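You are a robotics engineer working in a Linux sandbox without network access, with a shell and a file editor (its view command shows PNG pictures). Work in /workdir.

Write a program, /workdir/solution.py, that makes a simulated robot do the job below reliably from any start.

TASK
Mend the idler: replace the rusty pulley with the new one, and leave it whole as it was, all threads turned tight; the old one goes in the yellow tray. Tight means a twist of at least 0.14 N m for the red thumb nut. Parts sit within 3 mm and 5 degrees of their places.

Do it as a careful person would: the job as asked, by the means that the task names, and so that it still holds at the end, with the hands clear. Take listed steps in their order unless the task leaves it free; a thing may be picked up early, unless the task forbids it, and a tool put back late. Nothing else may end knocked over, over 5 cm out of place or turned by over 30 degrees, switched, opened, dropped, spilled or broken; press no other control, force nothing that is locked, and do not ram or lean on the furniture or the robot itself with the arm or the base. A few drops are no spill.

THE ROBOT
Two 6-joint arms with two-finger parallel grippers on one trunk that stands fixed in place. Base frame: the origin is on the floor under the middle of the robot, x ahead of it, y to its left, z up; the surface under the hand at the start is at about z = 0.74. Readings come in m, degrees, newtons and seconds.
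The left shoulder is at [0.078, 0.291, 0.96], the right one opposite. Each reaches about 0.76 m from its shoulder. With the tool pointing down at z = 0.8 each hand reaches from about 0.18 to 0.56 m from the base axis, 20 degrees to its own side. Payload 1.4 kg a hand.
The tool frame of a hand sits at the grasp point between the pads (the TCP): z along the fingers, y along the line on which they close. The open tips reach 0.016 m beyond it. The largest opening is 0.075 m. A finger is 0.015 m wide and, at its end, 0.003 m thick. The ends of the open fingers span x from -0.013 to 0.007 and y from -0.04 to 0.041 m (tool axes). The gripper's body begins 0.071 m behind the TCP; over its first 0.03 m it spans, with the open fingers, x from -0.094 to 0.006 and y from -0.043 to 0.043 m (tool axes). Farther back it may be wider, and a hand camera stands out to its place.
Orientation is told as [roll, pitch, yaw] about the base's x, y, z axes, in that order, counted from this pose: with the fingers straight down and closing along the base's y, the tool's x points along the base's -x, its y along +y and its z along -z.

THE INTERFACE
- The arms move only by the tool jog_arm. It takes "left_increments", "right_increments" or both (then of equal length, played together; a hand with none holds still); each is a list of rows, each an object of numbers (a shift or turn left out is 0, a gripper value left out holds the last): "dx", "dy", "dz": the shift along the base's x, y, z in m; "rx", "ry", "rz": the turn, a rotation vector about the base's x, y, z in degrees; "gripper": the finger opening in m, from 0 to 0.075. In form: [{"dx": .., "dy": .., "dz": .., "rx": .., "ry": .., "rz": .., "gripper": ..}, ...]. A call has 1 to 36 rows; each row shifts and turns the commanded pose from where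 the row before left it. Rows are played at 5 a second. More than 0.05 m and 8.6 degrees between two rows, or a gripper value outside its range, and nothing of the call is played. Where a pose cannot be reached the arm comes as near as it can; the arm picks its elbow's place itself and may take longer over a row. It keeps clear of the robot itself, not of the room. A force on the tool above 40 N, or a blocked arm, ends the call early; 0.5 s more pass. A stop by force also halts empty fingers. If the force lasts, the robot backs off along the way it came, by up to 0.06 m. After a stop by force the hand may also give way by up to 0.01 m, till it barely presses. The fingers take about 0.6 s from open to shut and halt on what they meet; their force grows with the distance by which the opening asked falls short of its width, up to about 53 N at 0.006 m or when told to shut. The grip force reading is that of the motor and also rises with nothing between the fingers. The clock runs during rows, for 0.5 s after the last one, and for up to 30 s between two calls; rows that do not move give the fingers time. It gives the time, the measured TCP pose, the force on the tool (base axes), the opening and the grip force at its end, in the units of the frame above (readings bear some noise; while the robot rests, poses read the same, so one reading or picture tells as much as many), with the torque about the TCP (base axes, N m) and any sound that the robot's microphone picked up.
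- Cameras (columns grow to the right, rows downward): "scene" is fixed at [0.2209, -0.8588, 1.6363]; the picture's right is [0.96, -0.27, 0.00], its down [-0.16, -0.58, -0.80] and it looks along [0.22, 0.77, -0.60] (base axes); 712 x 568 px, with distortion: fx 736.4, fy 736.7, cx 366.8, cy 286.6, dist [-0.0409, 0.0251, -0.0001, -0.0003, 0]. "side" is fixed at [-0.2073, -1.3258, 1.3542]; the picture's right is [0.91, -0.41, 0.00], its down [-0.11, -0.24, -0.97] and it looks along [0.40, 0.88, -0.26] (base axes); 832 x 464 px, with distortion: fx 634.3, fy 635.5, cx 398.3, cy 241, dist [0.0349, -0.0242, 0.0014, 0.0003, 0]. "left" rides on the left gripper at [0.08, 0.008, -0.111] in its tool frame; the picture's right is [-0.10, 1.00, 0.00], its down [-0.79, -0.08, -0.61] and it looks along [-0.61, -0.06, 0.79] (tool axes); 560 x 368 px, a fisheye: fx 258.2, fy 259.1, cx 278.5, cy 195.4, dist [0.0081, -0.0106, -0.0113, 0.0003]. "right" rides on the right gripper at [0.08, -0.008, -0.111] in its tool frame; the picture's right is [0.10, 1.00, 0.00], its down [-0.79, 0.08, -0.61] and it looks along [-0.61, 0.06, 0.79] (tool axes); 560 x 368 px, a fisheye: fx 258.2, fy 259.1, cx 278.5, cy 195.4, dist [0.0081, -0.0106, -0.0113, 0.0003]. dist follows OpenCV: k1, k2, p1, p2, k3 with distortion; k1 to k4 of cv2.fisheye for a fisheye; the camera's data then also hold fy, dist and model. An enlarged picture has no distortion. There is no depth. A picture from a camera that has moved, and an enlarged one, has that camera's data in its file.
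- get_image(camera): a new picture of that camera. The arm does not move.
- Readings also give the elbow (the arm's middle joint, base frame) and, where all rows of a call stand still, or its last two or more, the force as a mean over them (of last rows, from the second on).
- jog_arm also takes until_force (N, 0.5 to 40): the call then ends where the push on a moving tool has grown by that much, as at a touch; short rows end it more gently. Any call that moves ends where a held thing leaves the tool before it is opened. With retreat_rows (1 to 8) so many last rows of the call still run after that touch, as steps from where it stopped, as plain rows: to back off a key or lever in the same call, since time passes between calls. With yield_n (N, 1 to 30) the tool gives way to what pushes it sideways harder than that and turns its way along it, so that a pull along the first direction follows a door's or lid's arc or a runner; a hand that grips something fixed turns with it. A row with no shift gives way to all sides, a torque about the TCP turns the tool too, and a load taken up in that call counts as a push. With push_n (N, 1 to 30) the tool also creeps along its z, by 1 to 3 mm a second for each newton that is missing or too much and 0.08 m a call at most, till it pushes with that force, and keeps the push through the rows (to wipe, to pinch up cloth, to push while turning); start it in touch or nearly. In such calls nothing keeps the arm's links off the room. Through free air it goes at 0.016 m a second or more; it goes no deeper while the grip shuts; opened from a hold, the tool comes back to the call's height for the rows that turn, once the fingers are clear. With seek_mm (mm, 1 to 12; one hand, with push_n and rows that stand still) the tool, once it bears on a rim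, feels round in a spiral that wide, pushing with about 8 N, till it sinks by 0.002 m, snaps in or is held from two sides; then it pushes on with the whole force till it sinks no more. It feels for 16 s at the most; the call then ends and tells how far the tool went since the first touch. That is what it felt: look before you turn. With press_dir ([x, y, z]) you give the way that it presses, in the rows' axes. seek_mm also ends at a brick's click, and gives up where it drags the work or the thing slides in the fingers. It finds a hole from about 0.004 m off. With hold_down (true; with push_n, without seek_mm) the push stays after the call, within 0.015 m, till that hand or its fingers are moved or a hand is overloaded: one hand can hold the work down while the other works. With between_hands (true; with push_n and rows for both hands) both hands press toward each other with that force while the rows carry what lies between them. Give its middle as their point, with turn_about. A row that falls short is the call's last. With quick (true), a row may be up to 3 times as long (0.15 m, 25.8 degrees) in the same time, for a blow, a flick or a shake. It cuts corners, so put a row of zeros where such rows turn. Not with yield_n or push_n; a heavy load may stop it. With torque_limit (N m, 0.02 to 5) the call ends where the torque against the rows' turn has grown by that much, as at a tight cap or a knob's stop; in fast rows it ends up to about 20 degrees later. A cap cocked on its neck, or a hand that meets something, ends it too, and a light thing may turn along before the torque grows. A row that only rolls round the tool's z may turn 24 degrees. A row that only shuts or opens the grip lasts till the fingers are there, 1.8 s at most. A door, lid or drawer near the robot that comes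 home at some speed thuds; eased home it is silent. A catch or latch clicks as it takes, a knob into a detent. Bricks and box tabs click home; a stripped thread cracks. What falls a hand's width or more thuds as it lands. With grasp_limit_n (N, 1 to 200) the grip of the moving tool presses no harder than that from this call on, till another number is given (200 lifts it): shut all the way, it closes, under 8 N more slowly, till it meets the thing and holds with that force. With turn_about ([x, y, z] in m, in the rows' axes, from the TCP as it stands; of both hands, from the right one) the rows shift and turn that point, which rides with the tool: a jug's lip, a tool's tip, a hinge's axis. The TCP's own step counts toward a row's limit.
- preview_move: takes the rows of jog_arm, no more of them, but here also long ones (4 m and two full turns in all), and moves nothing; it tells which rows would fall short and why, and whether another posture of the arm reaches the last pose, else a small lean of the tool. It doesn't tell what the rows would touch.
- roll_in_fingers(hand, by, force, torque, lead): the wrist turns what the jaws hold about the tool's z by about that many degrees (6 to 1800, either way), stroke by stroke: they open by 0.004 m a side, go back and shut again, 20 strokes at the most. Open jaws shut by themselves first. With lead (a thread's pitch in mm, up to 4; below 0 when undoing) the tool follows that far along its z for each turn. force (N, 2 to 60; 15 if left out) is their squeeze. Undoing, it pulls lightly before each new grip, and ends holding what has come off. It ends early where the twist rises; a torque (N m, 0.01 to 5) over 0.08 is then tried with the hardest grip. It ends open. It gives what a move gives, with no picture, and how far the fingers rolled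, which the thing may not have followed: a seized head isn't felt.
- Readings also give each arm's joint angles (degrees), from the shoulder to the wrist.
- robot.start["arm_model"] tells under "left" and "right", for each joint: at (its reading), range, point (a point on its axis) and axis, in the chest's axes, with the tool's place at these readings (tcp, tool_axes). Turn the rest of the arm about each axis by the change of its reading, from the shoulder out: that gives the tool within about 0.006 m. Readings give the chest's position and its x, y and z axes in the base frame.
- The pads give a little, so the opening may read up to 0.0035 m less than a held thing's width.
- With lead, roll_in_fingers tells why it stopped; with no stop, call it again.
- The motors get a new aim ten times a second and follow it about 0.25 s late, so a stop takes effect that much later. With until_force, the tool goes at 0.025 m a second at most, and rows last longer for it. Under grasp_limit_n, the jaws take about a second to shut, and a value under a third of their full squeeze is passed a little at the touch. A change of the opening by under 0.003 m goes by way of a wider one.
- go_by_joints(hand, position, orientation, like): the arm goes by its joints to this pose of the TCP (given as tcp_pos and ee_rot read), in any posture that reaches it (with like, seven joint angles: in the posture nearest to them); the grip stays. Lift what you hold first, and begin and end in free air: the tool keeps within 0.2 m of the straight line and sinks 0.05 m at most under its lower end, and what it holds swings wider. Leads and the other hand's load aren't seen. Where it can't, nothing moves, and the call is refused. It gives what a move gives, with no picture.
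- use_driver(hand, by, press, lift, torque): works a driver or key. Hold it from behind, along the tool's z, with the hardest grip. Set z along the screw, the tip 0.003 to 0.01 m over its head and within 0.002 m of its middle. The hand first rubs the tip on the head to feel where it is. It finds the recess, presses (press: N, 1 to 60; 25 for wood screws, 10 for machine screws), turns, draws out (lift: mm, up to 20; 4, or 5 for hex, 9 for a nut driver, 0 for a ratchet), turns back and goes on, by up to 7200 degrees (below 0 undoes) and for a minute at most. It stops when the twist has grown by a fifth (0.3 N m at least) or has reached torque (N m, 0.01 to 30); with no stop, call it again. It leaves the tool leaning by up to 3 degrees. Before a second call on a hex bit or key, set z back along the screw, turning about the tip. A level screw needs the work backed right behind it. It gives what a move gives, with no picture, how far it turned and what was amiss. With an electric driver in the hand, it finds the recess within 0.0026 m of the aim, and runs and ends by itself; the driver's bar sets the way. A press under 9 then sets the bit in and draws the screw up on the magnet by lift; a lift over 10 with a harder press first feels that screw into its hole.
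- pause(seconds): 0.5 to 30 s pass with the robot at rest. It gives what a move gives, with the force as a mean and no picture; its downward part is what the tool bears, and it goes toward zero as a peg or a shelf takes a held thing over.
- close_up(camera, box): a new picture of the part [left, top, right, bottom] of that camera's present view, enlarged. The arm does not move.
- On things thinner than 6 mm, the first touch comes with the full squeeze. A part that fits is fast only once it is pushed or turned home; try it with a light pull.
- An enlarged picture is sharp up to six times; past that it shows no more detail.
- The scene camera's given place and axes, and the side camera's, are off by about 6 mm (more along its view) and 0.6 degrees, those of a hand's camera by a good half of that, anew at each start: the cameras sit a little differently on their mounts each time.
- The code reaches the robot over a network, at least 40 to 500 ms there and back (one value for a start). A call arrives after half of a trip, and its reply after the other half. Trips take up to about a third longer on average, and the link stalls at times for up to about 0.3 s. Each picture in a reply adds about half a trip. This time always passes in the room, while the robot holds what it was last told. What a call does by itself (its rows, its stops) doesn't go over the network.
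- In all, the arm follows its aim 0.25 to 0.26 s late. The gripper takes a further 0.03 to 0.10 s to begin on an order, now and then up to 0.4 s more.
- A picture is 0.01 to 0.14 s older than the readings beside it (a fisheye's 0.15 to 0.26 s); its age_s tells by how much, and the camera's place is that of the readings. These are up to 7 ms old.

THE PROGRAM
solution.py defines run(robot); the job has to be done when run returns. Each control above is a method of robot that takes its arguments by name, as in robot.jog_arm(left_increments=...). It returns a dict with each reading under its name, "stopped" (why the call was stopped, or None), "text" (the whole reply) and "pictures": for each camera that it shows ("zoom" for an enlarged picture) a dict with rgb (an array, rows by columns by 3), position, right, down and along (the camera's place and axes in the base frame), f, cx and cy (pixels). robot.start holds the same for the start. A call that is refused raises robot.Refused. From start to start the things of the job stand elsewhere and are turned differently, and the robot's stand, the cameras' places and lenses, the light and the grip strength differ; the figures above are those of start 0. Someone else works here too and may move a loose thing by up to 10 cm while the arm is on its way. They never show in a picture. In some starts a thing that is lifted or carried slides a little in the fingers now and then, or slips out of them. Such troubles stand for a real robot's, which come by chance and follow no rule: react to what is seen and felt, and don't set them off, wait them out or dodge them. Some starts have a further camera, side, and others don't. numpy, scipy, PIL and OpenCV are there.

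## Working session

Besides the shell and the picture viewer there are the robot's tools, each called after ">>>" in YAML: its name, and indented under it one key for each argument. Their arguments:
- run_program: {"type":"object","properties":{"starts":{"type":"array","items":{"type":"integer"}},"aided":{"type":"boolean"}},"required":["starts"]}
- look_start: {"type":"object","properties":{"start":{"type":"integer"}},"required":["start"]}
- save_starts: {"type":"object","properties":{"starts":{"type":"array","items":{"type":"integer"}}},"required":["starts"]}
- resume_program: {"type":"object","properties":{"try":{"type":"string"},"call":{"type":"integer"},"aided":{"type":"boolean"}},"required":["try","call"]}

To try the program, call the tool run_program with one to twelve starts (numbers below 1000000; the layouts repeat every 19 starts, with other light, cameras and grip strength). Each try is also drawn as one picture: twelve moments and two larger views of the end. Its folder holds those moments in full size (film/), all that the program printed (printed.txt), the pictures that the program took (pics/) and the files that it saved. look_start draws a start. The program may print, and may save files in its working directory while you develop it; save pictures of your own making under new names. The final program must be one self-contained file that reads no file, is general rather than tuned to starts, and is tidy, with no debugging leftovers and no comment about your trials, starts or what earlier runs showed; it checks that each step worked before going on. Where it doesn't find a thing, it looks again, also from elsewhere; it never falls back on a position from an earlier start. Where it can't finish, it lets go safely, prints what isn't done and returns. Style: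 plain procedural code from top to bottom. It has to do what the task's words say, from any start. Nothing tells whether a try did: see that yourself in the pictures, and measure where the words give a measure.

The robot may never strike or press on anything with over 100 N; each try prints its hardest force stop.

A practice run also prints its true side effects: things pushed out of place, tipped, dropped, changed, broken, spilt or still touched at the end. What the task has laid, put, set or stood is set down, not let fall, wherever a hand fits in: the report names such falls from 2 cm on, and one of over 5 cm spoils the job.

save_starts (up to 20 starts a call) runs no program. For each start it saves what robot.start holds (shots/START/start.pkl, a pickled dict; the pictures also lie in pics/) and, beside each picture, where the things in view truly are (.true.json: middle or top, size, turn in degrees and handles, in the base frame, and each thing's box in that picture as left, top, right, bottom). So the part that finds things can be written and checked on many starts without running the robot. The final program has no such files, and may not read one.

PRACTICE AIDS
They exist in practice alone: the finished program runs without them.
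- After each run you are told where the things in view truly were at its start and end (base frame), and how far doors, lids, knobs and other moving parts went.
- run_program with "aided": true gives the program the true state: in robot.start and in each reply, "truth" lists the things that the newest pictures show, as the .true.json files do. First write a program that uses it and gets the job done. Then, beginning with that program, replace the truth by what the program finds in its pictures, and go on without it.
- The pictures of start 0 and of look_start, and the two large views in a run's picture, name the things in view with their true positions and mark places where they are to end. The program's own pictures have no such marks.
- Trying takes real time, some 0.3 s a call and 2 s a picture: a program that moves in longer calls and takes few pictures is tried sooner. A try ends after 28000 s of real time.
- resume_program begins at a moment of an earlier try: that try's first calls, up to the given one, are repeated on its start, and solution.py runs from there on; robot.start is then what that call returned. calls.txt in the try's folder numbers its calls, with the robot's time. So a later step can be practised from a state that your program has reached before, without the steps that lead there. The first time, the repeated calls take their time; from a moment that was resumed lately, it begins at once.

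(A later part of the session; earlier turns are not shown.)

View /workdir/dev/moved.png

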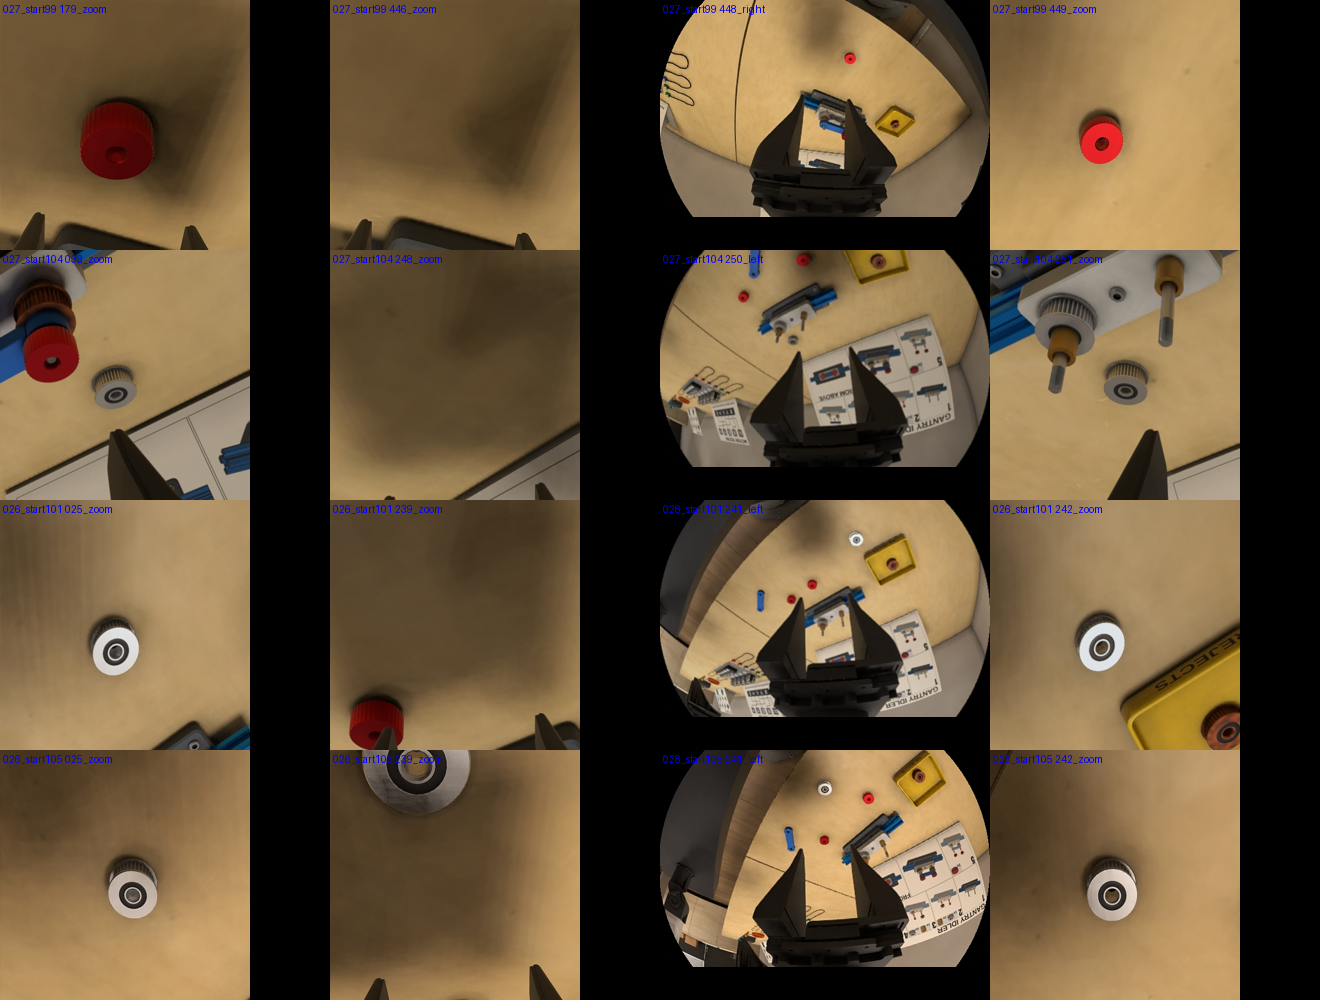

